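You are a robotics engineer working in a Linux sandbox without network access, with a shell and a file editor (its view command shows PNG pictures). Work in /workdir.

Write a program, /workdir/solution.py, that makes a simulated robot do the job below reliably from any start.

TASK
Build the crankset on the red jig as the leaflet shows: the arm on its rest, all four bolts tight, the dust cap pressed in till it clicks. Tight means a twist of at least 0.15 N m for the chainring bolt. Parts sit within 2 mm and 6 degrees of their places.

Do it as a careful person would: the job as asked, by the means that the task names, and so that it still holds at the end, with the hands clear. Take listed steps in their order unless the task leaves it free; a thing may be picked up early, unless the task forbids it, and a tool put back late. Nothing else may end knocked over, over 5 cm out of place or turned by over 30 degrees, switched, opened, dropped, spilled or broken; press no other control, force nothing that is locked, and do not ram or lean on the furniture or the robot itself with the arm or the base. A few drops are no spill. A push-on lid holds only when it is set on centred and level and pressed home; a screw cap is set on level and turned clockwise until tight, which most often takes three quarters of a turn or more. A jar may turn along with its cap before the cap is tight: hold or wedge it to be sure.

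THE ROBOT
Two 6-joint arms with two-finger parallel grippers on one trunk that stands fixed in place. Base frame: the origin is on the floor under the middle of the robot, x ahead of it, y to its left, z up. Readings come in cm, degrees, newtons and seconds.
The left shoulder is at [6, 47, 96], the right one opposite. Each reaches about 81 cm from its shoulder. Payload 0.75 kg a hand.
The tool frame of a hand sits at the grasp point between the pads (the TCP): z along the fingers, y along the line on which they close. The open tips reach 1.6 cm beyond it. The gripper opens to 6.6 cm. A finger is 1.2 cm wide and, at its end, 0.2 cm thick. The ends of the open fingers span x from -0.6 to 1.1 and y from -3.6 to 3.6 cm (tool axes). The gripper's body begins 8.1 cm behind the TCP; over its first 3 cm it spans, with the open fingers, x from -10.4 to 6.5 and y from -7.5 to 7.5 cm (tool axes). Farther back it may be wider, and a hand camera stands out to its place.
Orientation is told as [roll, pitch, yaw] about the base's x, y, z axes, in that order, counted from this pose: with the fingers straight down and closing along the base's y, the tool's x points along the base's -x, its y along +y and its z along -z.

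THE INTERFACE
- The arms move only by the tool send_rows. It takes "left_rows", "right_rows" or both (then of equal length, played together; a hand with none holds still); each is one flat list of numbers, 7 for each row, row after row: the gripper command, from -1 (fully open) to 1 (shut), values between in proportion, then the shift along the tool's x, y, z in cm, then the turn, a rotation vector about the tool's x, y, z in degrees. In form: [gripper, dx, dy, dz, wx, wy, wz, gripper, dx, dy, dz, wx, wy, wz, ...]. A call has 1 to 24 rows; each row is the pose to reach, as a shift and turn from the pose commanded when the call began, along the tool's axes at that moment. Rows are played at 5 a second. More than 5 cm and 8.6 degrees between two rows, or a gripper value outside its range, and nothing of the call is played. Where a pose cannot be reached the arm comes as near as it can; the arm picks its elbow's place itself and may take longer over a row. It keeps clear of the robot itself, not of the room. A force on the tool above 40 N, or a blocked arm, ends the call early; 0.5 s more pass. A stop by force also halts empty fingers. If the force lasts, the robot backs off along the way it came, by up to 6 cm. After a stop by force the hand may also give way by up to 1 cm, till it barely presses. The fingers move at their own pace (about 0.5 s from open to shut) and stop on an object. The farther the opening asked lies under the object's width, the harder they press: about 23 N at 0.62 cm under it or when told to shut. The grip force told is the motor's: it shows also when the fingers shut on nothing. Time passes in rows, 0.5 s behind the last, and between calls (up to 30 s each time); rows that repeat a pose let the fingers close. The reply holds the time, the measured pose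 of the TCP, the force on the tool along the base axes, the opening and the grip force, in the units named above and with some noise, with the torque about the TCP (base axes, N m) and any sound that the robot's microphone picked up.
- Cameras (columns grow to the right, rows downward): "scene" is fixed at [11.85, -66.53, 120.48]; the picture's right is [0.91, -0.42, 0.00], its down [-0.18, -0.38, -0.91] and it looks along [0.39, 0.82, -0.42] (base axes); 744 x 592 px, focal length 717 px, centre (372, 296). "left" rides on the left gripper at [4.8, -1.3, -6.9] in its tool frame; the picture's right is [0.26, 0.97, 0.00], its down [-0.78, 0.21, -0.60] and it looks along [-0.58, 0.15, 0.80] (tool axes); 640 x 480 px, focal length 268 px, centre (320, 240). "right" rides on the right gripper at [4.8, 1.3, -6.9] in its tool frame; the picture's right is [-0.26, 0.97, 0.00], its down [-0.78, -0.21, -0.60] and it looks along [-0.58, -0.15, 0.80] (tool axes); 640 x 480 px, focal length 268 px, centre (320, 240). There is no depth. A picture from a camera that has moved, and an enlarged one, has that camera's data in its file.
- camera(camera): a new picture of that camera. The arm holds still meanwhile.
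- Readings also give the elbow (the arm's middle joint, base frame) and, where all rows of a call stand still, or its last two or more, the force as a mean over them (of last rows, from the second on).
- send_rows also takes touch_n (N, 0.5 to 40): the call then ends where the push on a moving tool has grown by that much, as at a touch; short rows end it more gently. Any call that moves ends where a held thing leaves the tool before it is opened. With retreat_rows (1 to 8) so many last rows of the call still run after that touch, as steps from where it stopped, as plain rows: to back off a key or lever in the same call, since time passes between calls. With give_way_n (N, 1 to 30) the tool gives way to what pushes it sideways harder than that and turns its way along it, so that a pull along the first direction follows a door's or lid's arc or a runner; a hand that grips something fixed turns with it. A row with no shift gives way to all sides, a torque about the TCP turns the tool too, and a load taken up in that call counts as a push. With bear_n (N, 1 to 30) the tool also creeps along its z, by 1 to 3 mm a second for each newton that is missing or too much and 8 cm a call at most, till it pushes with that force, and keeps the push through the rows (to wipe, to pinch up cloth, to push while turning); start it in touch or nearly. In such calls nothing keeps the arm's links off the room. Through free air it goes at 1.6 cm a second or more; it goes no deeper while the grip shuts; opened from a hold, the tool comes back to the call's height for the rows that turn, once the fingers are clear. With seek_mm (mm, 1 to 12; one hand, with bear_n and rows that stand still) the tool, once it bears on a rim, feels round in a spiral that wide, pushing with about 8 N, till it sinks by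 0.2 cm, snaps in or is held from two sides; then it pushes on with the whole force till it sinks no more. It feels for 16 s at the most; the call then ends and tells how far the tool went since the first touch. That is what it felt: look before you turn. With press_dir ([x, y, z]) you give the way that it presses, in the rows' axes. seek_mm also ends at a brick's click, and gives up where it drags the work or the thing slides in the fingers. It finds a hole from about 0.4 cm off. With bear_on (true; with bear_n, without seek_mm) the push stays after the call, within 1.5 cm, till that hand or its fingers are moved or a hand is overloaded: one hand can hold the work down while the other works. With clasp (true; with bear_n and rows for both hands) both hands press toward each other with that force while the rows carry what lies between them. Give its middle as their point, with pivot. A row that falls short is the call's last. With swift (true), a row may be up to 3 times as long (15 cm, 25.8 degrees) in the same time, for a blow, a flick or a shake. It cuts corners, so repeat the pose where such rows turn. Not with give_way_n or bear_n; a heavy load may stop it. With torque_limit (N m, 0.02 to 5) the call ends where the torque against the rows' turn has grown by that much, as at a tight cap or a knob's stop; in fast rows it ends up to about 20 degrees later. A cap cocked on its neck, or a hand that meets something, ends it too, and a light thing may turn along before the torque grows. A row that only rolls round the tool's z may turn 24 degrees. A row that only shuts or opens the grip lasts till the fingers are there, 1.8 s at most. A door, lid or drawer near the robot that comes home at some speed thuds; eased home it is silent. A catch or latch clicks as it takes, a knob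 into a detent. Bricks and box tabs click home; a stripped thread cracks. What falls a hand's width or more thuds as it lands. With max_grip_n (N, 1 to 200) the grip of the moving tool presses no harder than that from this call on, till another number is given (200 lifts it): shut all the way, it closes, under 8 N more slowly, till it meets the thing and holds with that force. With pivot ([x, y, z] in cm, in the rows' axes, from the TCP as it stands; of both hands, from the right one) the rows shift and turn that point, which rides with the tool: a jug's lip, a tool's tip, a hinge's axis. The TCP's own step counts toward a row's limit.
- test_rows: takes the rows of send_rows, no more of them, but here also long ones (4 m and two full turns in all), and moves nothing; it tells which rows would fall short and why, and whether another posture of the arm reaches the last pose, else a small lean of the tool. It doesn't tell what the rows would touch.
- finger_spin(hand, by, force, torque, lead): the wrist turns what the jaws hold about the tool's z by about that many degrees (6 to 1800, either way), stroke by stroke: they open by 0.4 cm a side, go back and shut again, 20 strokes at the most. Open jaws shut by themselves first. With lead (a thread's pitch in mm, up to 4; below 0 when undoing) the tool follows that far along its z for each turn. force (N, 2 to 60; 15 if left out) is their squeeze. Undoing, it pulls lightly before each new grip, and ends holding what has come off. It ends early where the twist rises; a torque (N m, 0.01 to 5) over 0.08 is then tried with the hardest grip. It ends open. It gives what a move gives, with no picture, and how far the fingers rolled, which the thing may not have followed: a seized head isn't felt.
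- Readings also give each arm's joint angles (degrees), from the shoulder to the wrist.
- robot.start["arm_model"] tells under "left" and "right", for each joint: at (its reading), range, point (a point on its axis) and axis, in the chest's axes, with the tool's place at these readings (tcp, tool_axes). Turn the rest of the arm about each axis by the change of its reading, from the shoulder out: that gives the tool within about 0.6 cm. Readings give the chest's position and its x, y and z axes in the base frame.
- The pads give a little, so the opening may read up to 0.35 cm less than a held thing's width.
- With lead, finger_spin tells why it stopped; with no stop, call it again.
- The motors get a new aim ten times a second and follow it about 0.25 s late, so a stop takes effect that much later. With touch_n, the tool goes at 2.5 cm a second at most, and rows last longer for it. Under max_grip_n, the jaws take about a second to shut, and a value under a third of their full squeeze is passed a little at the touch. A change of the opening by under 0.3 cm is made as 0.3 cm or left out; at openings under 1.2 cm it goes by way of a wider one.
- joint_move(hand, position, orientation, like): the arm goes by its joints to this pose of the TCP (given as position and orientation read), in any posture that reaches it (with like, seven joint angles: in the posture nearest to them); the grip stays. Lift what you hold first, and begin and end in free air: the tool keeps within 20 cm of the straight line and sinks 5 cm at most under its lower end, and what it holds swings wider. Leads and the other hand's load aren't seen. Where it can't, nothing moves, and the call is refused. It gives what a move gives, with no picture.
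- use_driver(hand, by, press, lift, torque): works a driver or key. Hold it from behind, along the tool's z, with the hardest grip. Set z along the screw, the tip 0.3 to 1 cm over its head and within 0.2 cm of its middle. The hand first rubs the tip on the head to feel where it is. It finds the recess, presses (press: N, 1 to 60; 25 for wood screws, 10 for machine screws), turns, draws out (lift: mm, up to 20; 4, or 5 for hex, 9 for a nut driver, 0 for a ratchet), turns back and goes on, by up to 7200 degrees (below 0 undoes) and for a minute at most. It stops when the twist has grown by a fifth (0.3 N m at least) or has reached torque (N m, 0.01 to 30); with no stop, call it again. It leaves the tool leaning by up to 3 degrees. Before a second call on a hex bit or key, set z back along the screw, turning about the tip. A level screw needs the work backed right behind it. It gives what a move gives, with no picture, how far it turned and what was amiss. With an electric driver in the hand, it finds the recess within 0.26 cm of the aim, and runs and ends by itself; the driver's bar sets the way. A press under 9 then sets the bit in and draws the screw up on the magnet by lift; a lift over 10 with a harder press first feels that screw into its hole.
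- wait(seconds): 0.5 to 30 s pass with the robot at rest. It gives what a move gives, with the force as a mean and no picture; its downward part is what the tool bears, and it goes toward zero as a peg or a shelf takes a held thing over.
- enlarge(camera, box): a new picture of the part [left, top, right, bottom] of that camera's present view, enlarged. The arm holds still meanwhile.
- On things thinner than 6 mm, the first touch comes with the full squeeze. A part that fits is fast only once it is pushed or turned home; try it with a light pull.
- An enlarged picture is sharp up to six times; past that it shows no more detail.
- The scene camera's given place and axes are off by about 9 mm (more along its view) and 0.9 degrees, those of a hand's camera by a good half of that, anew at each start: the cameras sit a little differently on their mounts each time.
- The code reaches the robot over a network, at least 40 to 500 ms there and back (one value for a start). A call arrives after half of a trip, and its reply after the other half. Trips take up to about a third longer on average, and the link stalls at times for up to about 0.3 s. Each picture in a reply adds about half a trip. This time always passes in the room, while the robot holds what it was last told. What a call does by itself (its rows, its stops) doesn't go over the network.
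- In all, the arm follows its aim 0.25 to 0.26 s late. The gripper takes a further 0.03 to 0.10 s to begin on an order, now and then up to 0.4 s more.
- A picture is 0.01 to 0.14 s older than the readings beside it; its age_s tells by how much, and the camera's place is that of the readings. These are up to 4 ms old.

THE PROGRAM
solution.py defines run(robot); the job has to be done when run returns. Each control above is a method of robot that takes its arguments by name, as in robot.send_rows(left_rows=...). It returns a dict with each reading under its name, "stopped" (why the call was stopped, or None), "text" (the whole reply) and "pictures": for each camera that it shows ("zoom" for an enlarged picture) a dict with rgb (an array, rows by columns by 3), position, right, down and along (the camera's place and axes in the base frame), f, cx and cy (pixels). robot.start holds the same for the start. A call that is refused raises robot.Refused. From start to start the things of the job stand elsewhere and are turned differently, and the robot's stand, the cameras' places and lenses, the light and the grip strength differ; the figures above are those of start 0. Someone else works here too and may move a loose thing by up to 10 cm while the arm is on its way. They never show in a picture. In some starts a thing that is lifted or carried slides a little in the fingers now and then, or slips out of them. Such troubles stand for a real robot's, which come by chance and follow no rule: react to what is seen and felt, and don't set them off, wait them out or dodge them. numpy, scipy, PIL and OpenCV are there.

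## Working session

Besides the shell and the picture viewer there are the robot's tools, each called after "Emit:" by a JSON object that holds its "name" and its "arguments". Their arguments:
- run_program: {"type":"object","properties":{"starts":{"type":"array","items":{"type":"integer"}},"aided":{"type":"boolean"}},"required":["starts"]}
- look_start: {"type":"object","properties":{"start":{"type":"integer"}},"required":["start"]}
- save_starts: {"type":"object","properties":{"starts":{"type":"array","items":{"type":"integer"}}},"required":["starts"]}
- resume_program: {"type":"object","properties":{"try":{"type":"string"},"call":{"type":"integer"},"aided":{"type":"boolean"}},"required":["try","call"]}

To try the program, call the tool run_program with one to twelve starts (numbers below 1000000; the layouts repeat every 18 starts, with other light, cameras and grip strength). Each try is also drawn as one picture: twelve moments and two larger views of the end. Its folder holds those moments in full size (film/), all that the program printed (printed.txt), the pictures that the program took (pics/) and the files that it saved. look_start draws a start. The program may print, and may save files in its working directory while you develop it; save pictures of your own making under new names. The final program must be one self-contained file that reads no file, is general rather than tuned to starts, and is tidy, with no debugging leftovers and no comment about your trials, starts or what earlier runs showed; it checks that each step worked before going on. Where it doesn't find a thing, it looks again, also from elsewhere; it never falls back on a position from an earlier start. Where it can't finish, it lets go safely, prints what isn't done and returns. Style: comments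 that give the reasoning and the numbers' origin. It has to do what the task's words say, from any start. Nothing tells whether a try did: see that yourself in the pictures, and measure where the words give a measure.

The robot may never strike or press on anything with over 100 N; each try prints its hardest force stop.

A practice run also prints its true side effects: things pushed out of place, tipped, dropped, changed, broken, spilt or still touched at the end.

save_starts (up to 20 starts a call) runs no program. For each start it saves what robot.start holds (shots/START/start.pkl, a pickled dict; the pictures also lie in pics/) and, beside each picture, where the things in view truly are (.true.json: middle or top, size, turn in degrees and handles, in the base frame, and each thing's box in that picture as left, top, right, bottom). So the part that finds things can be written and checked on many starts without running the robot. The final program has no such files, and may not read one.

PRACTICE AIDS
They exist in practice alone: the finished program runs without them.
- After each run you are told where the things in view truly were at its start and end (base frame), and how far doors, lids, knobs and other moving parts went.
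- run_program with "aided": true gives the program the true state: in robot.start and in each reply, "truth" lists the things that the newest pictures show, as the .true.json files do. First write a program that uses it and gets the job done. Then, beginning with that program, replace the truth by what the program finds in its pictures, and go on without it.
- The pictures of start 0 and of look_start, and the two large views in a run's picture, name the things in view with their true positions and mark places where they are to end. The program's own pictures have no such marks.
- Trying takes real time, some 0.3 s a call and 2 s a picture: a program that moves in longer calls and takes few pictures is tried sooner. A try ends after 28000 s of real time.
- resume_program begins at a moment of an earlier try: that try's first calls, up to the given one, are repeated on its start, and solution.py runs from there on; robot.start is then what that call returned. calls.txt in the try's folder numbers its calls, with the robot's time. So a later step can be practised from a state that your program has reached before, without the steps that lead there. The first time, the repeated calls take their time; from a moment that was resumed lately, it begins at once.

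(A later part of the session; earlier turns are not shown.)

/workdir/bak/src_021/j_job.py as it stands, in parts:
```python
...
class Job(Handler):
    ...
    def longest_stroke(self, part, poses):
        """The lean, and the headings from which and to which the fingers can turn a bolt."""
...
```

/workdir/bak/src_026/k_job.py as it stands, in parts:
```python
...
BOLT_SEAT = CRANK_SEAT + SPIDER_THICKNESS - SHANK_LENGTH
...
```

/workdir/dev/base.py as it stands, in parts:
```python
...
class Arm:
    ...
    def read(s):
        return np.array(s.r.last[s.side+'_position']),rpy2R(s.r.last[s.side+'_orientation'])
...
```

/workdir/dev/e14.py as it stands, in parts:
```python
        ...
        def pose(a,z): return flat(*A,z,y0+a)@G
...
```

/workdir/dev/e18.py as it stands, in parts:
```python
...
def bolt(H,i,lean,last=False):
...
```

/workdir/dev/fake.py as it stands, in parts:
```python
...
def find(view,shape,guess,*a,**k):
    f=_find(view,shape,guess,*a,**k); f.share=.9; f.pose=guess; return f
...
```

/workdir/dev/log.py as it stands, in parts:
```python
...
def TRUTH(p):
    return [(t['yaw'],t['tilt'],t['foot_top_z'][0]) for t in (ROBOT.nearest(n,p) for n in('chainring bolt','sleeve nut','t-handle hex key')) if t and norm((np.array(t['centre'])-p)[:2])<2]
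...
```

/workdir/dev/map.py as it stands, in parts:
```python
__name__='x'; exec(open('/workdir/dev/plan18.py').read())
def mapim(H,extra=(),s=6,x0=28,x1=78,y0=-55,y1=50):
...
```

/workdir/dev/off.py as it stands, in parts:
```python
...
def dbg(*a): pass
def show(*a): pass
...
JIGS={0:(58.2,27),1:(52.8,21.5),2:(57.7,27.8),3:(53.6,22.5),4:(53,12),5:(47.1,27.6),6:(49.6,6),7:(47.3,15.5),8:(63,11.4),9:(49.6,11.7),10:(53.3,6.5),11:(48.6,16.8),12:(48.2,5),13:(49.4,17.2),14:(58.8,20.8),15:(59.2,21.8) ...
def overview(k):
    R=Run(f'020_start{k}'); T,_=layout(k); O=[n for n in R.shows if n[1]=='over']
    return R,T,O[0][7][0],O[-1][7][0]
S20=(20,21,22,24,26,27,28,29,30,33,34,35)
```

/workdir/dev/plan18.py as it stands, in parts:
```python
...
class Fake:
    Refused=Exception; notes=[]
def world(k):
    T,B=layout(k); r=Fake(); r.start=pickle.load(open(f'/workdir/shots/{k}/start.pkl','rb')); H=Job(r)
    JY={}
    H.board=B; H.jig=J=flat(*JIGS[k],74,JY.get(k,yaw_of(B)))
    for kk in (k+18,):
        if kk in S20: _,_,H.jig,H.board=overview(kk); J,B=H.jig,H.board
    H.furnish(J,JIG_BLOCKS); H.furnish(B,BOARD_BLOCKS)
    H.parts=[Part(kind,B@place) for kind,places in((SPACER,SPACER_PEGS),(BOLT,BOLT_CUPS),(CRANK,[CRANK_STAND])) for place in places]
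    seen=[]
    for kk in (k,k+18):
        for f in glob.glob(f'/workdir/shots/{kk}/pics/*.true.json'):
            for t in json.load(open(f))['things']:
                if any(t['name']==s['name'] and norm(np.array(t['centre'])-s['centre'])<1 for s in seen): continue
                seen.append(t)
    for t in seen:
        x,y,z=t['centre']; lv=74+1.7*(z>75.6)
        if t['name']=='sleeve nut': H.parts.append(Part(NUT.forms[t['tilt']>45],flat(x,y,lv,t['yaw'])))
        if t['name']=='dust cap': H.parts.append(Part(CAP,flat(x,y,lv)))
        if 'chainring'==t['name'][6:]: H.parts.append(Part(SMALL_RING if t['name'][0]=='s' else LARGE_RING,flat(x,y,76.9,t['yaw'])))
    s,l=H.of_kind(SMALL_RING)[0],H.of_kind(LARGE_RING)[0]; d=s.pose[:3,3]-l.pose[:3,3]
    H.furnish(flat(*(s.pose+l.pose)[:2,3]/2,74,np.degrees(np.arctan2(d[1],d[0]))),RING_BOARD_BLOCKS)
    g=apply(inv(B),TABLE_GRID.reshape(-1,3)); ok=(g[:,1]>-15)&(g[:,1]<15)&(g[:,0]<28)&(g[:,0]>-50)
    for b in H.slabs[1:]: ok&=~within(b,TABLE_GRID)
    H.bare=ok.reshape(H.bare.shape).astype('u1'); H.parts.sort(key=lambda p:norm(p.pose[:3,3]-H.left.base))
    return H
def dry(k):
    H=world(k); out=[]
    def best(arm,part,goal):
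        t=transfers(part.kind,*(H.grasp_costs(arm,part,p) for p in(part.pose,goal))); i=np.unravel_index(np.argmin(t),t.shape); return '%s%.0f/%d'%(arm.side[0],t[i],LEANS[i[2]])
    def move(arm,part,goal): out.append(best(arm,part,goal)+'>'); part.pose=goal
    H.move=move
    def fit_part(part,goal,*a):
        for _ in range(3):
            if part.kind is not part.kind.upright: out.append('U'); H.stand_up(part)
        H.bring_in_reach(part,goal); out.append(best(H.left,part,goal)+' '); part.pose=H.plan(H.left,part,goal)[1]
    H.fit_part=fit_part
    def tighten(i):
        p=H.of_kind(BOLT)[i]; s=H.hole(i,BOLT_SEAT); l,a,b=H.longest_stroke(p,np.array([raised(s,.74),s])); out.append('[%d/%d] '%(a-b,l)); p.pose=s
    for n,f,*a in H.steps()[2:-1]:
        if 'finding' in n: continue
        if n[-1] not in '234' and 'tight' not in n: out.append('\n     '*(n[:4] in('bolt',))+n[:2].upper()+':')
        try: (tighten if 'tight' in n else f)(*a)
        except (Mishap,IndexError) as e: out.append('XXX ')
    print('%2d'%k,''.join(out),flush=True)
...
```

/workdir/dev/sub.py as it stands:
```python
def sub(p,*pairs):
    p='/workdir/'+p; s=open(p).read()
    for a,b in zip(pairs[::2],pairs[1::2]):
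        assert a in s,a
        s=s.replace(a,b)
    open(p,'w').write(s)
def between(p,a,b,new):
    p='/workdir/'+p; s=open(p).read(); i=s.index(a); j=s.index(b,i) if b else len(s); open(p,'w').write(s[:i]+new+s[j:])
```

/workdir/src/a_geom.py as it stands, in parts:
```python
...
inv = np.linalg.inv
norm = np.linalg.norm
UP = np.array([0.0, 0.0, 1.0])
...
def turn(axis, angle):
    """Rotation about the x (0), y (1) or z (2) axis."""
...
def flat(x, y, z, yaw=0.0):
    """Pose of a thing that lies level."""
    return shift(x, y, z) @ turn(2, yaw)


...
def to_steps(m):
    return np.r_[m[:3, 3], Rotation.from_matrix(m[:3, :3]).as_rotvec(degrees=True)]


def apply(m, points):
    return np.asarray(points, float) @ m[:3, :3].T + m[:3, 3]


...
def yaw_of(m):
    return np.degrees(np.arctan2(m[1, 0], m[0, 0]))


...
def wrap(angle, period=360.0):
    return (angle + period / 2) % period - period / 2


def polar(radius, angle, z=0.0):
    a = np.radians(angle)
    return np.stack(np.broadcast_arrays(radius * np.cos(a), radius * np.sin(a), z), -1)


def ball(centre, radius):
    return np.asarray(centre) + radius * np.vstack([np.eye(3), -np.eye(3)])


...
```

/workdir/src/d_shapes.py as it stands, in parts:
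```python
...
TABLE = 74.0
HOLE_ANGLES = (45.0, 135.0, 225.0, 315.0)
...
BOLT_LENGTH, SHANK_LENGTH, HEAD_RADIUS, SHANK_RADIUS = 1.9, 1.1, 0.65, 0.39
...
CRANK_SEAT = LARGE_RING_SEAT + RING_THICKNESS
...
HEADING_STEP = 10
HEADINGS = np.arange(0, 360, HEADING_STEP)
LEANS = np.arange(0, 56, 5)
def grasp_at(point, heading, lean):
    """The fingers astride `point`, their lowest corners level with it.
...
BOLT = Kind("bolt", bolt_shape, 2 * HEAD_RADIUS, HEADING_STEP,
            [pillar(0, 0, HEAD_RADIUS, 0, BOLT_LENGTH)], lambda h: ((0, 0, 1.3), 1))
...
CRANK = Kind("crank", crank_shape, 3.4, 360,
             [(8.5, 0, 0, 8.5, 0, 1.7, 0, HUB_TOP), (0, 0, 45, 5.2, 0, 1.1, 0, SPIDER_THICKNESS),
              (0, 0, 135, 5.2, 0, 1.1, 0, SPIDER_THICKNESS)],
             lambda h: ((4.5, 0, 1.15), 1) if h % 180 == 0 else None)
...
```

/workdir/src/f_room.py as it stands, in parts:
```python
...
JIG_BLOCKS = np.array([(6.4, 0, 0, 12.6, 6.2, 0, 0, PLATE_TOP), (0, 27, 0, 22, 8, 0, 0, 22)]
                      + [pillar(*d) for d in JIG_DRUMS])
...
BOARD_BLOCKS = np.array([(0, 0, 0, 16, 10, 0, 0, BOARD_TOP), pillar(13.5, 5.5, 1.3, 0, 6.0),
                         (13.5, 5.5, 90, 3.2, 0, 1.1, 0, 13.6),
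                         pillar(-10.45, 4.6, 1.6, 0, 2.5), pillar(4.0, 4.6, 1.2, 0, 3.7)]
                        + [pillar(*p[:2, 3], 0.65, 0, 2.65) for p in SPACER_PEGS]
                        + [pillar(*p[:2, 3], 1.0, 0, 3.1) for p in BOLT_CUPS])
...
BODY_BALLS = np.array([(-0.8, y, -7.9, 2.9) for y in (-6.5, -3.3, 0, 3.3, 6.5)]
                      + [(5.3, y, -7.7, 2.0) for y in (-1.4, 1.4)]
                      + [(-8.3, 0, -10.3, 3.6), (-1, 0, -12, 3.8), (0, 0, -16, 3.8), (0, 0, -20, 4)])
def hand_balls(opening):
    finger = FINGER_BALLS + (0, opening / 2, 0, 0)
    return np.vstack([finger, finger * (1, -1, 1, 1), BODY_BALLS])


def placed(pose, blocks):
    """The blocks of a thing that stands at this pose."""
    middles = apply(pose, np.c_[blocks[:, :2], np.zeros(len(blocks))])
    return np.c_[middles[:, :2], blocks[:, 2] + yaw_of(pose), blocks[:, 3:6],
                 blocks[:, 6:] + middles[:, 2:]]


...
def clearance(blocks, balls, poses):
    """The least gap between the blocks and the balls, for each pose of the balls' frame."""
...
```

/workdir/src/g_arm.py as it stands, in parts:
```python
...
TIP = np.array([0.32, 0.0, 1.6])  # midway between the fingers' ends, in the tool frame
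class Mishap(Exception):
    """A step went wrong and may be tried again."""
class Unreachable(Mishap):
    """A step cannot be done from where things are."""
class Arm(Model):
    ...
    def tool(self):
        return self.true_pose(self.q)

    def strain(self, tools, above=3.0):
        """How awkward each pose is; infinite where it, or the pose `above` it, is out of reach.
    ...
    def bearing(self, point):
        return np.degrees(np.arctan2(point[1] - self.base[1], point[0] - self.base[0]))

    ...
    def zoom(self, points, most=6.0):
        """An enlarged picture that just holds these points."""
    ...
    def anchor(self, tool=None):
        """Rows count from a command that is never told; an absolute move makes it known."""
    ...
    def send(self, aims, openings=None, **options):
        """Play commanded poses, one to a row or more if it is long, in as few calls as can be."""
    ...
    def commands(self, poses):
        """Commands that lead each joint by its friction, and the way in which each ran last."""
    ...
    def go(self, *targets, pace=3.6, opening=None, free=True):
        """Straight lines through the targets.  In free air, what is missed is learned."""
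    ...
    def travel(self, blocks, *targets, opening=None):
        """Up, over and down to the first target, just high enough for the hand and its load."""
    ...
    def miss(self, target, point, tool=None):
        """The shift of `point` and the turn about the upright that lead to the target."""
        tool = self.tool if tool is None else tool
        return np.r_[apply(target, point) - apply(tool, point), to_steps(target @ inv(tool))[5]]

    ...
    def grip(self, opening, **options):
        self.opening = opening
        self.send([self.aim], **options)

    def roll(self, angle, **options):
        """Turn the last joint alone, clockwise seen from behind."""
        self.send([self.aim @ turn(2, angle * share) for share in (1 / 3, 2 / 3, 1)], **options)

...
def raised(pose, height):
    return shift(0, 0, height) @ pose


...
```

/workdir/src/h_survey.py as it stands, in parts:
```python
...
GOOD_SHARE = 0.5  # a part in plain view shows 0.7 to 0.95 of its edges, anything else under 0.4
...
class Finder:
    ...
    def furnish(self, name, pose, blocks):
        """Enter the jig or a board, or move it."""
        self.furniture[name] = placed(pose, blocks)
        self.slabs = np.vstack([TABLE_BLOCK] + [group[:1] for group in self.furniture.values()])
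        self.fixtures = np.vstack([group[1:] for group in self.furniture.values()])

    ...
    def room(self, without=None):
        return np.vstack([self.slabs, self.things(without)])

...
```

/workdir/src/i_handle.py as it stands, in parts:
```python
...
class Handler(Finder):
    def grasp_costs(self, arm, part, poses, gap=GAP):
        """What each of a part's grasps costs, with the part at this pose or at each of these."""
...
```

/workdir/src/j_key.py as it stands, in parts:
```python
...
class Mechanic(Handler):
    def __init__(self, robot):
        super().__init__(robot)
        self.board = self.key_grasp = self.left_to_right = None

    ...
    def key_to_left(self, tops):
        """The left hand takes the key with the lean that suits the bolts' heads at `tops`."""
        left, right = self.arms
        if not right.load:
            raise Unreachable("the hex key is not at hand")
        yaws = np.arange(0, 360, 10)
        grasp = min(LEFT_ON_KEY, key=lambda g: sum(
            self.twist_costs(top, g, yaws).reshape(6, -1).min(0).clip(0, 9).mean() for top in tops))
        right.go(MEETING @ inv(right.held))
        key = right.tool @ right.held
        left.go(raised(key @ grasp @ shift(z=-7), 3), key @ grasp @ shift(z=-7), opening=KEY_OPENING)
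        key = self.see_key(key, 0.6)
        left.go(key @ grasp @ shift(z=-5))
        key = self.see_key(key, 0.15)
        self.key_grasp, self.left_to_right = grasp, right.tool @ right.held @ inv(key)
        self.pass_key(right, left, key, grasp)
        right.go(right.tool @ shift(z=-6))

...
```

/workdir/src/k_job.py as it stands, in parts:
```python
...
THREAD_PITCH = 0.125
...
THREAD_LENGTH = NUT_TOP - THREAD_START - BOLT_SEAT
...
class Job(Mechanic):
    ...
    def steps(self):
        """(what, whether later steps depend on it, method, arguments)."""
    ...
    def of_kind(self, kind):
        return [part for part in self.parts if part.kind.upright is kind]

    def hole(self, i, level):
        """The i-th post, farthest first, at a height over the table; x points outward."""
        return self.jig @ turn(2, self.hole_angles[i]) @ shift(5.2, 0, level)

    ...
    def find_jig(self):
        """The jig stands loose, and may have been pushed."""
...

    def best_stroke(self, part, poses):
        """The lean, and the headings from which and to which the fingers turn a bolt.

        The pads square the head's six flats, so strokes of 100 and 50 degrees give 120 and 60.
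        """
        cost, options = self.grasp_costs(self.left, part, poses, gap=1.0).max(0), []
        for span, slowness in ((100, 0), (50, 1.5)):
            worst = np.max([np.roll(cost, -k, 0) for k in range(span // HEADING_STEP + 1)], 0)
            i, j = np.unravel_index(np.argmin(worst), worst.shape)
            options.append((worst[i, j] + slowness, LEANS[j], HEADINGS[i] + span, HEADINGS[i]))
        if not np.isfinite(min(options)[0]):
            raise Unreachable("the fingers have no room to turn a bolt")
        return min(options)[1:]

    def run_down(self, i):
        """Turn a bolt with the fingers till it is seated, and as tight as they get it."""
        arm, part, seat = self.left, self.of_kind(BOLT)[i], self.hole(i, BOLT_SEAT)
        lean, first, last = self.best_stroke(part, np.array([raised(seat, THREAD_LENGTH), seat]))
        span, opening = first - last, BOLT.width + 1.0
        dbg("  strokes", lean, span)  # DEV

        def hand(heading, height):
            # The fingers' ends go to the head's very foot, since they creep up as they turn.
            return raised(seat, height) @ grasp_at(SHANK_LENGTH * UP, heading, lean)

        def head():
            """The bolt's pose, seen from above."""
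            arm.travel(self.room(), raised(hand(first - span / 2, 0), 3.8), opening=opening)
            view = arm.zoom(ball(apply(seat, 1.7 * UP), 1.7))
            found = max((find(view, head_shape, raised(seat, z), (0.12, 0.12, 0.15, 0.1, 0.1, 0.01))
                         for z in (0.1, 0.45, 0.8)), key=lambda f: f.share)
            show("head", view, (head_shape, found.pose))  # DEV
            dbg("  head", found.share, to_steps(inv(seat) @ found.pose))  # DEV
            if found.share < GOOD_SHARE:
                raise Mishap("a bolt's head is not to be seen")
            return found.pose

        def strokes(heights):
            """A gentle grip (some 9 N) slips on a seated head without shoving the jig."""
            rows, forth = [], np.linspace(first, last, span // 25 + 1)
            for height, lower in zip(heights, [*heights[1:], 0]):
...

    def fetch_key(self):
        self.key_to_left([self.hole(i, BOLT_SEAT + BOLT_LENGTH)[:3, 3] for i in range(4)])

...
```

```bash
cd /workdir; mkdir -p bak/src_027; cp src/*.py bak/src_027/; cat dev/sub.py; cat > /tmp/ed.py <<'E'
exec(open('dev/sub.py').read())
between('src/k_job.py','    def best_stroke(','    def fetch_key(','''    def best_stroke(self, part, poses):
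        """The lean, and the headings from which and to which the fingers turn a bolt."""
        cost, options = self.grasp_costs(self.left, part, poses, gap=1.0).max(0), []
        for span in (30, 50, 70, 100, 150):  # a swift row turns by 25 degrees at most
            worst = np.max([np.roll(cost, -k, 0) for k in range(span // HEADING_STEP + 1)], 0)
            i, j = np.unravel_index(np.argmin(worst), worst.shape)
            options.append((worst[i, j] + 150 / span, LEANS[j], HEADINGS[i] + span, HEADINGS[i]))
        if not np.isfinite(min(options)[0]):
            raise Unreachable("the fingers have no room to turn a bolt")
        return min(options)[1:]

    def run_down(self, i):
        """Turn a bolt with the fingers till it is seated, and as tight as they get it."""
        arm, part, seat = self.left, self.of_kind(BOLT)[i], self.hole(i, BOLT_SEAT)
        lean, first, last = self.best_stroke(part, np.array([raised(seat, THREAD_LENGTH), seat]))
        span, opening = first - last, BOLT.width + 1.0
        dbg("  strokes", lean, span)  # DEV

        def hand(heading, height=0.0):
            # The fingers' ends go to the head's very foot, since they creep up as they turn.
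            return raised(seat, height) @ grasp_at(SHANK_LENGTH * UP, heading, lean)

        def head():
            """The bolt's pose, seen from above; pictures put it some 0.1 cm too high."""
            arm.travel(self.room(), raised(hand(first - span / 2), 3.8), opening=opening)
            view = arm.zoom(ball(apply(seat, 1.7 * UP), 1.7))
            found = max((find(view, head_shape, raised(seat, z), (0.12, 0.12, 0.15, 0.1, 0.1, 0.01))
                         for z in (0.1, 0.45, 0.8)), key=lambda f: f.share)
            show("head", view, (head_shape, found.pose))  # DEV
            dbg("  head", found.share, to_steps(inv(seat) @ found.pose))  # DEV
            if found.share < GOOD_SHARE:
                raise Mishap("a bolt's head is not to be seen")
            return found.pose

        def strokes(heights):
            """The wrist trails the fingers by about a row, so it rests that long at either end.
            A gentle grip (some 9 N) slips on a seated head without shoving the jig."""
            rows, forth = [], np.linspace(first, last, int(np.ceil(span / 25)) + 1)
            for height, lower in zip(heights, [*heights[1:], 0]):
                rows += [(h, height, 0.9) for h in (*forth[1:], last)]
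                rows += [(h, lower, opening) for h in (*forth[-2::-1], first)]
            aims, _ = arm.commands([hand(h, height) for h, height, _ in rows])
            arm.send(aims, [row[2] for row in rows], swift=True)

        def wring(**options):
            """One slow stroke with the hardest grip; tells whether it was stopped."""
            arm.grip(0)
            try:
                arm.send(arm.commands([hand(h) for h in np.linspace(first, max(last, first - 40), 9)])[0],
                         **options)
            except Mishap:
                if "torque" not in arm.reply["stopped"]:
                    raise
            stopped = arm.reply["stopped"]
            dbg("  wring", bool(stopped), arm.width, arm.reply["left_grip_force"], np.dot(arm.reply["left_ft_torque"], arm.tool[:3, 2]), wrap(yaw_of(arm.tool) - yaw_of(hand(first))), arm.miss(hand(first), TIP)[:3], TRUTH(seat[:3, 3]))  # DEV
            arm.grip(opening)
            arm.go(hand(first), free=False)
            return bool(stopped)

        before = head()
        height = np.clip(before[2, 3] - seat[2, 3] - 0.1, 0, THREAD_LENGTH)
        seat = flat(*before[:2, 3], seat[2, 3], yaw_of(seat))
        arm.go(raised(hand(first, height), 2.5), hand(first, height), pace=2.5)
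        strokes(np.arange(height, 0, -THREAD_PITCH * (span - 6) / 360))  # some 6 degrees are lost
        for _ in range(8):
            if wring(torque_limit=0.06):  # a free bolt takes next to nothing
                break
            strokes([0] * (200 // span))
        wring()
        arm.go(raised(arm.tool, 2.5), free=False)
        arm.anchor()
        part.pose = head()
        if part.pose[2, 3] - seat[2, 3] > 0.3:
            raise Mishap("a bolt has not gone all the way down")
        if norm(part.pose[:2, 3] - self.hole(i, 0)[:2, 3]) > 0.25:
            self.find_jig()
            part.pose = self.hole(i, part.pose[2, 3] - TABLE)

''')
import re
s=open('src/j_key.py').read()
s=re.sub(r' *show\("(touch|tap)".*\n','',s)
s=s.replace('self.board = self.key_grasp = self.left_to_right = None','self.board = self.left_to_right = None').replace('self.key_grasp, self.left_to_right = grasp, right.tool','self.left_to_right = right.tool')
open('src/j_key.py','w').write(s)
E
python3 /tmp/ed.py; grep -n "def fetch_key" src/k_job.py; sed -n 93,140p dev/off.py; cat dev/fake.py
```

```text
def sub(p,*pairs):
    p='/workdir/'+p; s=open(p).read()
    for a,b in zip(pairs[::2],pairs[1::2]):
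        assert a in s,a
        s=s.replace(a,b)
    open(p,'w').write(s)
def between(p,a,b,new):
    p='/workdir/'+p; s=open(p).read(); i=s.index(a); j=s.index(b,i) if b else len(s); open(p,'w').write(s[:i]+new+s[j:])
265:    def fetch_key(self):
    def view(s,i,side=None):
        n,k,r=s.log[i]; side=side or k['camera']; p=dict(r['pictures'].get(side) or r['pictures']['zoom']); p['rgb']=cv2.imdecode(p['rgb'],1)
        a=s.arms[side]; a.width=next(x[2][side+'_width'] for x in s.log[i::-1] if side+'_width' in x[2])
        v=View(a,p); v.truth=r.get('truth'); v.call=i; return v
def dbg(*a): pass
def show(*a): pass
import json
def layout(k):
    T=json.load(open(f'/workdir/shots/{k}/pics/000_scene.true.json'))['things']
    b=np.array([t['centre'] for t in T if t['name']=='chainring bolt']); s=np.array([t['centre'] for t in T if t['name']=='chainring spacer']); c=[t for t in T if t['name']=='crank'][0]
    d=s[np.argmin(s[:,1])]-s[np.argmax(s[:,1])]; yaw=np.degrees(np.arctan2(d[1],d[0]))
    B=flat(*b.mean(0)[:2],74,yaw)@shift(12.1,5.7); return T,B
JIGS={0:(58.2,27),1:(52.8,21.5),2:(57.7,27.8),3:(53.6,22.5),4:(53,12),5:(47.1,27.6),6:(49.6,6),7:(47.3,15.5),8:(63,11.4),9:(49.6,11.7),10:(53.3,6.5),11:(48.6,16.8),12:(48.2,5),13:(49.4,17.2),14:(58.8,20.8),15:(59.2,21.8),16:(49.1,13.2),17:(57.5,21.3)}
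def overview(k):
    R=Run(f'020_start{k}'); T,_=layout(k); O=[n for n in R.shows if n[1]=='over']
    return R,T,O[0][7][0],O[-1][7][0]
S20=(20,21,22,24,26,27,28,29,30,33,34,35)
"""a kinematic stand-in for the robot: catches code errors offline. python3 dev/fake.py (runs solution.py's run on logged pictures)"""
import pickle,sys,os,numpy as np
os.makedirs('/tmp/fk',exist_ok=True); os.chdir('/tmp/fk')
exec(open('/workdir/solution.py').read())
def loadlog(d):
    f=open(d+'/log.pk','rb'); out=[]
    while True:
        try: out.append(pickle.load(f))
        except Exception: return out
LG=loadlog('/workdir/runs/026_start29')
def dec(r):
    r=dict(r); r['pictures']={c:{**p,'rgb':cv2.imdecode(p['rgb'],1)} for c,p in r['pictures'].items()}; return r
class F:
    Refused=KeyError
    def __init__(s):
        s.start=dec(LG[0][2]); s.r=dict(s.start); s.r['pictures']={}; s.P={k:read_pose(s.start,k) for k in('left','right')}; s.pic=dec(next(x[2] for x in LG if 'zoom' in x[2]['pictures']))['pictures']['zoom']; s.cmd=dict(s.P)
    def out(s,k,**x):
        m=Model(k); q=backward(m.shoulder,s.cmd[k]); a=Arm.__new__(Arm); a.shoulder=m.shoulder; a.learned=np.zeros(6); P=forward(m.shoulder,2*q-a.slack(q)); s.P[k]=P
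        s.r={**s.r,k+'_position':P[:3,3].tolist(),k+'_orientation':Rotation.from_matrix((P@FINGERS_DOWN)[:3,:3]).as_euler('xyz',degrees=True).tolist(),'stopped':None,'time':s.r['time']+1,**x}; return s.r
    def send_rows(s,**k):
        side='left' if 'left_rows' in k else 'right'; R=np.reshape(k[side+'_rows'],(-1,7)); assert len(R)<=24; last=np.eye(4); m=3 if k.get('swift') else 1
        for r in R:
            p=from_steps(r[1:]); d=to_steps(inv(last)@p); last=p
            assert norm(d[:3])<=5*m and (norm(d[3:])<=8.6*m or (norm(d[:5])<1e-5 and abs(d[5])<=24)),d
        s.cmd[side]=s.cmd[side]@last; w=3.3*(1-R[-1,0]); s.r['time']+=.2*len(R)
        return s.out(side,**{side+'_width':max(w,WIDTH())})
    def joint_move(s,hand,position,orientation,like):
        m=shift(*position); m[:3,:3]=Rotation.from_euler('xyz',orientation,degrees=True).as_matrix(); s.cmd[hand]=m@FINGERS_DOWN; return s.out(hand)
    def picture(s,k):
        c=s.P[k]@nominal_mount(k); return {**s.pic,'position':c[:3,3],'right':c[:3,0],'down':c[:3,1],'along':c[:3,2]}
    def camera(s,camera): return {**s.r,'pictures':{camera:{**s.picture(camera),'f':268.,'cx':320,'cy':240}}}
    def enlarge(s,camera,box):
        k=640/(box[2]-box[0]); return {**s.r,'pictures':{'zoom':{**s.picture(camera),'f':268.*k,'cx':(320-box[0])*k,'cy':(240-box[1])*k}}}
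rng=np.random.default_rng(0)
WIDTH=lambda:1.4+.1*rng.random()
_find=find
def find(view,shape,guess,*a,**k):
    f=_find(view,shape,guess,*a,**k); f.share=.9; f.pose=guess; return f
fit=(lambda g:lambda v,s,p,*a,**k:Fit(p,.9,99,g(v,s,p,*a,**k).sights))(fit)
run(F()); print(open('dbg.txt').read()[-int(sys.argv[1]):])
```

```bash
cd /workdir; cat > /tmp/ed.py <<'E'
exec(open('dev/sub.py').read())
sub('dev/plan18.py',"H.furnish(J,JIG_BLOCKS); H.furnish(B,BOARD_BLOCKS)","H.furnish('jig',J,JIG_BLOCKS); H.furnish('board',B,BOARD_BLOCKS); H.hole_angles=sorted(HOLE_ANGLES,key=lambda a:-norm(apply(J,polar(5.2,a))-H.left.base))",
"H.furnish(flat(","H.furnish('rings',flat(","def fit_part(part,goal,*a):","def fit_part(part,goal,*a,**k):",
"l,a,b=H.longest_stroke(","l,a,b=H.best_stroke(","for n,f,*a in H.steps()[2:-1]:\n        if 'finding' in n: continue","for n,_,f,*a in H.steps()[2:-1]:\n        if 'finding' in n or 'key' in n: continue",
"'tight' not in n","'running' not in n","'tight' in n","'running' in n",
"H.jig=J=flat(*JIGS[k],74,JY.get(k,yaw_of(B)))\n    for kk in (k+18,):\n        if kk in S20: _,_,H.jig,H.board=overview(kk); J,B=H.jig,H.board","H.jig=J=flat(*POSTS[k],74,-90)",
"def world(k):","POSTS={k:p for ks,p in (((0,2),(58,26.4)),((1,3),(53,21.4)),((4,),(53,11.4)),((5,),(48,26.4)),((6,12),(48,6.4)),((7,11,13),(48,16.4)),((8,),(63,11.4)),((9,16),(48,11.4)),((10,),(53,6.4)),((14,15,17),(58,21.4))) for k in ks}\ndef world(k):")
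E
python3 /tmp/ed.py; (python3 dev/plan18.py 0 1 2 3 4 5 6 7 8 > /tmp/p1.txt 2>&1 &  python3 dev/plan18.py 9 10 11 12 13 14 15 16 17 > /tmp/p2.txt 2>&1; wait); cat /tmp/p1.txt /tmp/p2.txt
```

```text
 0 SL:l2/20 r2/15>l0/10 r1/15>l0/5 r2/15>l0/0 SM:l0/0 SP:r1/20>l1/15 r1/20>l1/10 r1/15>l0/5 r1/15>l0/0 LA:l0/5 CR:XXX 
     BO:l1/20 [70/25] l1/20 [100/20] l2/20 [150/0] l3/25 [150/0] DU:l0/10 
 1 SL:l1/10 l0/5 r0/10>l0/5 r0/5>l0/10 SM:l0/0 SP:r0/5>l1/15 r0/10>l0/5 r0/10>l0/5 r0/10>l0/5 LA:l0/0 CR:r5/30>l1/5 
     BO:l2/20 [50/10] l3/25 [150/5] l3/30 [70/20] r0/10>l0/5 [100/5] DU:r0/0>l0/10 
 2 SL:l1/15 l2/25 r1/10>l1/15 UXXX SM:l0/0 SP:l6/35 r1/15>l1/15 r1/15>l1/10 r1/15>l1/10 LA:l0/0 CR:XXX 
     BO:l1/20 [70/25] l1/20 [100/20] l1/20 [150/0] l2/25 [150/0] DU:l0/10 
 3 SL:l1/15 r1/10>l0/5 r3/20>l0/0 r7/40>l0/0 SM:l0/0 SP:r0/10>l1/15 r0/10>l0/5 r1/10>l0/0 r1/10>l0/0 LA:l0/0 CR:r8/45>l1/5 
     BO:l1/15 [50/10] l1/20 [150/5] l2/20 [70/20] l3/25 [100/5] DU:r1/10>l0/5 
 4 SL:r0/0>l2/25 r0/5>l1/15 r0/0>l1/15 r2/10>l0/5 SM:l0/5 SP:r0/0>l2/25 r0/0>l1/15 r0/0>l1/15 r0/10>l0/5 LA:l0/5 CR:r2/20>l3/20 
     BO:l5/35 XXX r0/0>l1/15 [100/20] r0/0>l1/15 [70/25] r0/5>l0/5 [100/5] DU:l1/20 
 5 SL:l0/0 r1/10>l0/0 r1/10>l0/0 r1/10>l0/0 SM:l0/0 SP:r0/10>l0/0 r0/10>l0/0 r1/10>l0/0 r0/10>l0/0 LA:l0/0 CR:l11/50 
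     BO:l0/10 [50/0] l1/15 [150/5] l1/15 [50/15] l2/20 [100/0] DU:l0/0 
 6 SL:l2/25 r0/0>l1/15 Ur1/0>Ur5/30>l2/25 r0/0>l0/5 SM:l0/5 SP:r0/0>l2/25 r0/0>l1/15 r0/0>l1/15 r0/5>l0/0 LA:l0/0 CR:r0/0>l3/20 
     BO:r0/0>l3/25 XXX r0/0>l1/15 [100/20] r0/0>l1/15 [50/20] r0/0>l0/5 [100/0] DU:r0/0>l1/15 
 7 SL:l0/10 l0/5 XXX r1/0>l0/5 SM:l0/0 SP:r0/0>l0/10 r0/0>l0/5 r0/0>l0/5 r0/5>l0/0 LA:l0/0 CR:r2/20>l1/5 
     BO:l1/20 [50/5] l2/25 [150/5] l2/25 [70/20] r0/0>l0/5 [100/5] DU:l2/25 
 8 SL:l9/45 r0/10>l4/35 XXX r8/40>l1/20 SM:l3/25 SP:r0/10>l8/45 r0/10>l4/35 r0/10>l3/30 r0/10>l3/30 LA:l2/25 CR:XXX 
     BO:r0/10>l7/45 [50/50] r1/15>l4/35 [50/40] r0/10>l3/30 [50/35] r0/10>l1/25 [70/25] DU:l3/30 
 9 SL:r0/0>l1/15 r2/25>l0/5 r0/0>l0/5 r1/0>l0/5 SM:l0/0 SP:r0/0>l1/15 r0/0>l0/5 r0/0>l0/5 r0/5>l0/0 LA:l0/0 CR:r1/10>l1/15 
     BO:l4/25 [30/10] r0/0>l0/5 [100/10] r0/0>l0/5 [50/15] r0/5>l0/0 [100/0] DU:l1/20 
10 SL:l3/30 l4/35 r1/5>l1/20 r0/0>l0/10 SM:l1/10 SP:r0/0>l3/30 r0/5>l1/20 r0/5>l1/20 r0/5>l0/10 LA:l1/10 CR:r1/10>l6/35 
     BO:r0/0>l6/30 XXX r0/0>l1/25 [70/25] r0/5>l1/20 [50/30] r0/5>l0/10 [100/15] DU:l1/25 
11 SL:r0/5>l0/10 r0/10>l0/0 r0/0>l0/5 r7/40>l0/0 SM:l0/0 SP:r0/5>l0/10 r0/5>l0/5 r0/5>l0/5 r0/5>l0/5 LA:l0/0 CR:r4/25>l1/0 
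     BO:l1/20 [50/5] l2/25 [150/5] l2/25 [70/20] r0/5>l0/5 [100/5] DU:l0/0 
12 SL:r0/0>l2/25 r0/0>l1/15 r1/0>l1/15 UXXX SM:l0/5 SP:r0/0>l2/25 r0/0>l1/15 r0/0>l1/15 r0/5>l0/0 LA:l0/0 CR:r0/0>l3/20 
     BO:r0/0>l3/25 XXX r0/0>l1/15 [100/20] r0/0>l1/15 [50/20] r0/0>l0/5 [100/0] DU:r1/0>l1/15 
13 SL:l0/10 l2/25 r0/5>l0/10 r6/35>l0/0 SM:l0/0 SP:r0/5>l0/10 r0/5>l0/10 r0/5>l0/10 r1/10>l0/5 LA:l0/0 CR:r4/25>l0/5 
     BO:l1/15 [50/5] l2/25 [150/5] l2/25 [70/20] r0/5>l0/10 [100/5] DU:l0/0 
14 SL:l2/20 l1/15 l3/25 r2/15>l0/5 SM:l0/5 SP:r1/20>l2/20 r1/15>l1/15 r1/15>l0/10 r1/15>l0/5 LA:l0/5 CR:r9/45>l4/20 
     BO:l2/25 [30/20] l3/30 [100/25] l3/30 [70/20] r1/20>l0/5 [100/5] DU:l1/20 
15 SL:l2/20 r1/15>l1/15 r2/15>l0/10 r6/35>l0/0 SM:l0/5 SP:r1/20>l2/20 r1/15>l1/15 r1/15>l0/10 r1/15>l0/5 LA:l0/5 CR:r7/40>l3/20 
     BO:l2/25 [30/20] l2/30 [100/25] l3/30 [70/20] r1/20>l0/5 [100/5] DU:r1/15>l1/15 
16 SL:l1/15 r0/0>l0/5 r0/0>l0/5 r1/0>l0/5 SM:l0/0 SP:r0/0>l1/15 r0/0>l0/5 r0/0>l0/5 r0/5>l0/0 LA:l0/0 CR:r1/10>l1/15 
     BO:l3/25 [30/10] l4/30 [100/10] r0/0>l0/5 [50/15] r0/5>l0/0 [100/0] DU:r0/0>l0/5 
17 SL:l3/30 r1/10>l1/20 r1/10>l1/15 r2/20>l1/15 SM:l0/5 SP:r1/15>l1/25 r1/15>l1/15 r1/15>l1/15 r1/15>l1/15 LA:l0/5 CR:XXX 
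     BO:l3/30 [70/30] r1/20>l1/15 [70/20] r1/15>l1/15 [100/10] r1/15>l1/15 [150/0] DU:l1/15 
```

```bash
cd /workdir; cat > /tmp/st.py <<'E'
exec(open('/workdir/dev/plan18.py').read().split("def dry")[0])
def exact(w):
    P=[]
    for s in(1,-1):
        for a,b in (((.78,0,1.6),(1.68,.4,-2.5)),((-.15,0,1.6),(-2.3,.594,-4.5)),((.816,.244,1.6),(1.68,1.97,-2.5)),((-.15,.244,1.6),(-1.6,1.97,-2.5))):
            for t in np.linspace(0,1.2,25): x,y,z=np.array(a)+t*(np.array(b)-a); P.append((x,s*(y+w/2),z,0))
    return np.array(P)
for k in (4,6,10,14,8):
    H=world(k); cr=placed(raised(H.jig,CRANK_SEAT),CRANK.blocks)[:1]; seat=flat(*H.hole(0,BOLT_SEAT)[:3,3])
    print('layout',k,'bearing %.0f dist %.1f'%(H.left.bearing(seat[:3,3]),norm((seat[:3,3]-H.left.base)[:2])))
    hs=np.arange(-120,61,10); print('    ',' '.join('%4d'%h for h in hs))
    for lean in range(10,56,5):
        T=np.array([seat@grasp_at((SHANK_LENGTH+.25)*UP,h,lean) for h in hs]); s=H.left.strain(T,1.0)
        c=np.minimum(clearance(cr,exact(BOLT.width+.7),T),clearance(cr,BODY_BALLS,T)+.3); b=clearance(cr,hand_balls(BOLT.width+.7),T)
        if np.isfinite(s).any(): print('%4d'%lean,' '.join('%4.1f'%x if np.isfinite(y) else '   .' for x,y in zip(c,s)),'| ball-exact %.2f'%np.mean((b-c)[np.isfinite(s)]))
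E
python3 /tmp/st.py
```

```text
layout 4 bearing -38 dist 64.1
     -120 -110 -100  -90  -80  -70  -60  -50  -40  -30  -20  -10    0   10   20   30   40   50   60
  20    .    .    .    .    . -0.4 -0.4 -0.4 -0.3 -0.2 -0.1  0.1    .    .    .    .    .    .    . | ball-exact -0.08
  25    .    .    .    . -0.3 -0.4 -0.5 -0.5 -0.4 -0.3 -0.2 -0.1  0.2    .    .    .    .    .    . | ball-exact -0.10
  30    .    .    . -0.2 -0.4 -0.4 -0.5 -0.5 -0.5 -0.4 -0.3 -0.2  0.0 -0.2    .    .    .    .    . | ball-exact -0.13
  35    .    .    . -0.2 -0.4 -0.5 -0.6 -0.6 -0.5 -0.5 -0.4 -0.3 -0.1 -0.3 -0.4    .    .    .    . | ball-exact -0.16
  40    .    .    . -0.3 -0.5 -0.6 -0.7 -0.7 -0.7 -0.7 -0.5 -0.4 -0.3 -0.4 -0.5    .    .    .    . | ball-exact -0.15
  45    .    . -0.1 -0.4 -0.6 -0.7 -0.8 -0.8    .    . -0.7 -0.6 -0.5 -0.6 -0.7    .    .    .    . | ball-exact -0.15
  50    .    . -0.2 -0.5 -0.7 -0.8 -0.9    .    .    . -0.8 -0.7 -0.6 -0.7 -0.8    .    .    .    . | ball-exact -0.15
  55    .    . -0.1 -0.6 -0.8 -1.0    .    .    .    .    .    . -0.8 -0.9 -1.0    .    .    .    . | ball-exact -0.14
layout 6 bearing -44 dist 63.6
     -120 -110 -100  -90  -80  -70  -60  -50  -40  -30  -20  -10    0   10   20   30   40   50   60
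  15    .    .    .    .    .    .    . -0.3 -0.3    .    .    .    .    .    .    .    .    .    . | ball-exact -0.10
  20    .    .    .    . -0.2 -0.4 -0.4 -0.4 -0.3 -0.2 -0.1  0.1    .    .    .    .    .    .    . | ball-exact -0.12
  25    .    .    . -0.1 -0.3 -0.4 -0.5 -0.5 -0.4 -0.3 -0.2 -0.1  0.2    .    .    .    .    .    . | ball-exact -0.13
  30    .    .  0.1 -0.2 -0.4 -0.4 -0.5 -0.5 -0.5 -0.4 -0.3 -0.2  0.0 -0.2    .    .    .    .    . | ball-exact -0.16
  35    .    .  0.0 -0.2 -0.4 -0.5 -0.6 -0.6 -0.5 -0.5 -0.4 -0.3 -0.1 -0.3    .    .    .    .    . | ball-exact -0.19
  40    .    . -0.0 -0.3 -0.5 -0.6 -0.7 -0.7 -0.7 -0.7 -0.5 -0.4 -0.3 -0.4    .    .    .    .    . | ball-exact -0.18
  45    .    . -0.1 -0.4 -0.6 -0.7 -0.8    .    . -0.7 -0.7 -0.6 -0.5 -0.6 -0.7    .    .    .    . | ball-exact -0.16
  50    .    . -0.2 -0.5 -0.7 -0.8 -0.9    .    . -0.9 -0.8 -0.7 -0.6 -0.7 -0.8    .    .    .    . | ball-exact -0.15
  55    .  0.4 -0.1 -0.6 -0.8    .    .    .    .    .    . -0.9 -0.8 -0.9 -1.0    .    .    .    . | ball-exact -0.21
layout 10 bearing -41 dist 67.3
     -120 -110 -100  -90  -80  -70  -60  -50  -40  -30  -20  -10    0   10   20   30   40   50   60
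  30    .    .    .    .    . -0.4 -0.5 -0.5 -0.5 -0.4 -0.3    .    .    .    .    .    .    .    . | ball-exact -0.16
  35    .    .    .    . -0.4 -0.5 -0.6 -0.6 -0.5 -0.5 -0.4 -0.3    .    .    .    .    .    .    . | ball-exact -0.19
  40    .    .    .    . -0.5 -0.6 -0.7 -0.7 -0.7 -0.7 -0.5 -0.4 -0.3    .    .    .    .    .    . | ball-exact -0.15
  45    .    .    . -0.4 -0.6 -0.7 -0.8 -0.8 -0.8 -0.7 -0.7 -0.6 -0.5    .    .    .    .    .    . | ball-exact -0.16
  50    .    .    . -0.5 -0.7 -0.8 -0.9    .    . -0.9 -0.8 -0.7 -0.6 -0.7    .    .    .    .    . | ball-exact -0.13
  55    .    .    . -0.6 -0.8 -1.0 -1.0    .    .    . -1.0 -0.9 -0.8 -0.9    .    .    .    .    . | ball-exact -0.06
layout 14 bearing -28 dist 62.9
     -120 -110 -100  -90  -80  -70  -60  -50  -40  -30  -20  -10    0   10   20   30   40   50   60
  15    .    .    .    .    .    .    . -0.3 -0.3 -0.1  0.0  0.2  0.5    .    .    .    .    .    . | ball-exact 0.02
  20    .    .    .    .    . -0.4 -0.4 -0.4 -0.3 -0.2 -0.1  0.1  0.4  0.1 -0.1    .    .    .    . | ball-exact -0.02
  25    .    .    .    . -0.3 -0.4 -0.5 -0.5 -0.4 -0.3 -0.2 -0.1  0.2 -0.1 -0.2    .    .    .    . | ball-exact -0.07
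  30    .    .    .    . -0.4 -0.4 -0.5 -0.5 -0.5 -0.4 -0.3 -0.2  0.0 -0.2 -0.3 -0.4    .    .    . | ball-exact -0.09
  35    .    .    . -0.2 -0.4 -0.5 -0.6 -0.6 -0.5 -0.5 -0.4 -0.3 -0.1 -0.3 -0.4 -0.5    .    .    . | ball-exact -0.15
  40    .    .    . -0.3 -0.5 -0.6 -0.7 -0.7 -0.7 -0.7 -0.5 -0.4 -0.3 -0.4 -0.5 -0.7    .    .    . | ball-exact -0.15
  45    .    .    . -0.4 -0.6 -0.7 -0.8 -0.8 -0.8    .    . -0.6 -0.5 -0.6 -0.7 -0.7    .    .    . | ball-exact -0.14
  50    .    .    . -0.5 -0.7 -0.8 -0.9 -0.9    .    .    . -0.7 -0.6 -0.7 -0.8 -0.9 -0.9    .    . | ball-exact -0.14
  55    .    .    . -0.6 -0.8 -1.0 -1.0    .    .    .    .    .    . -0.9 -1.0 -1.0 -1.1    .    . | ball-exact -0.11
layout 8 bearing -33 dist 72.3
     -120 -110 -100  -90  -80  -70  -60  -50  -40  -30  -20  -10    0   10   20   30   40   50   60
  45    .    .    .    .    .    .    . -0.8 -0.8 -0.7 -0.7    .    .    .    .    .    .    .    . | ball-exact -0.16
  50    .    .    .    .    .    . -0.9 -0.9 -0.9 -0.9 -0.8 -0.7    .    .    .    .    .    .    . | ball-exact -0.15
  55    .    .    .    .    .    . -1.0 -1.1    .    . -1.0 -0.9 -0.8    .    .    .    .    .    . | ball-exact -0.05
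```

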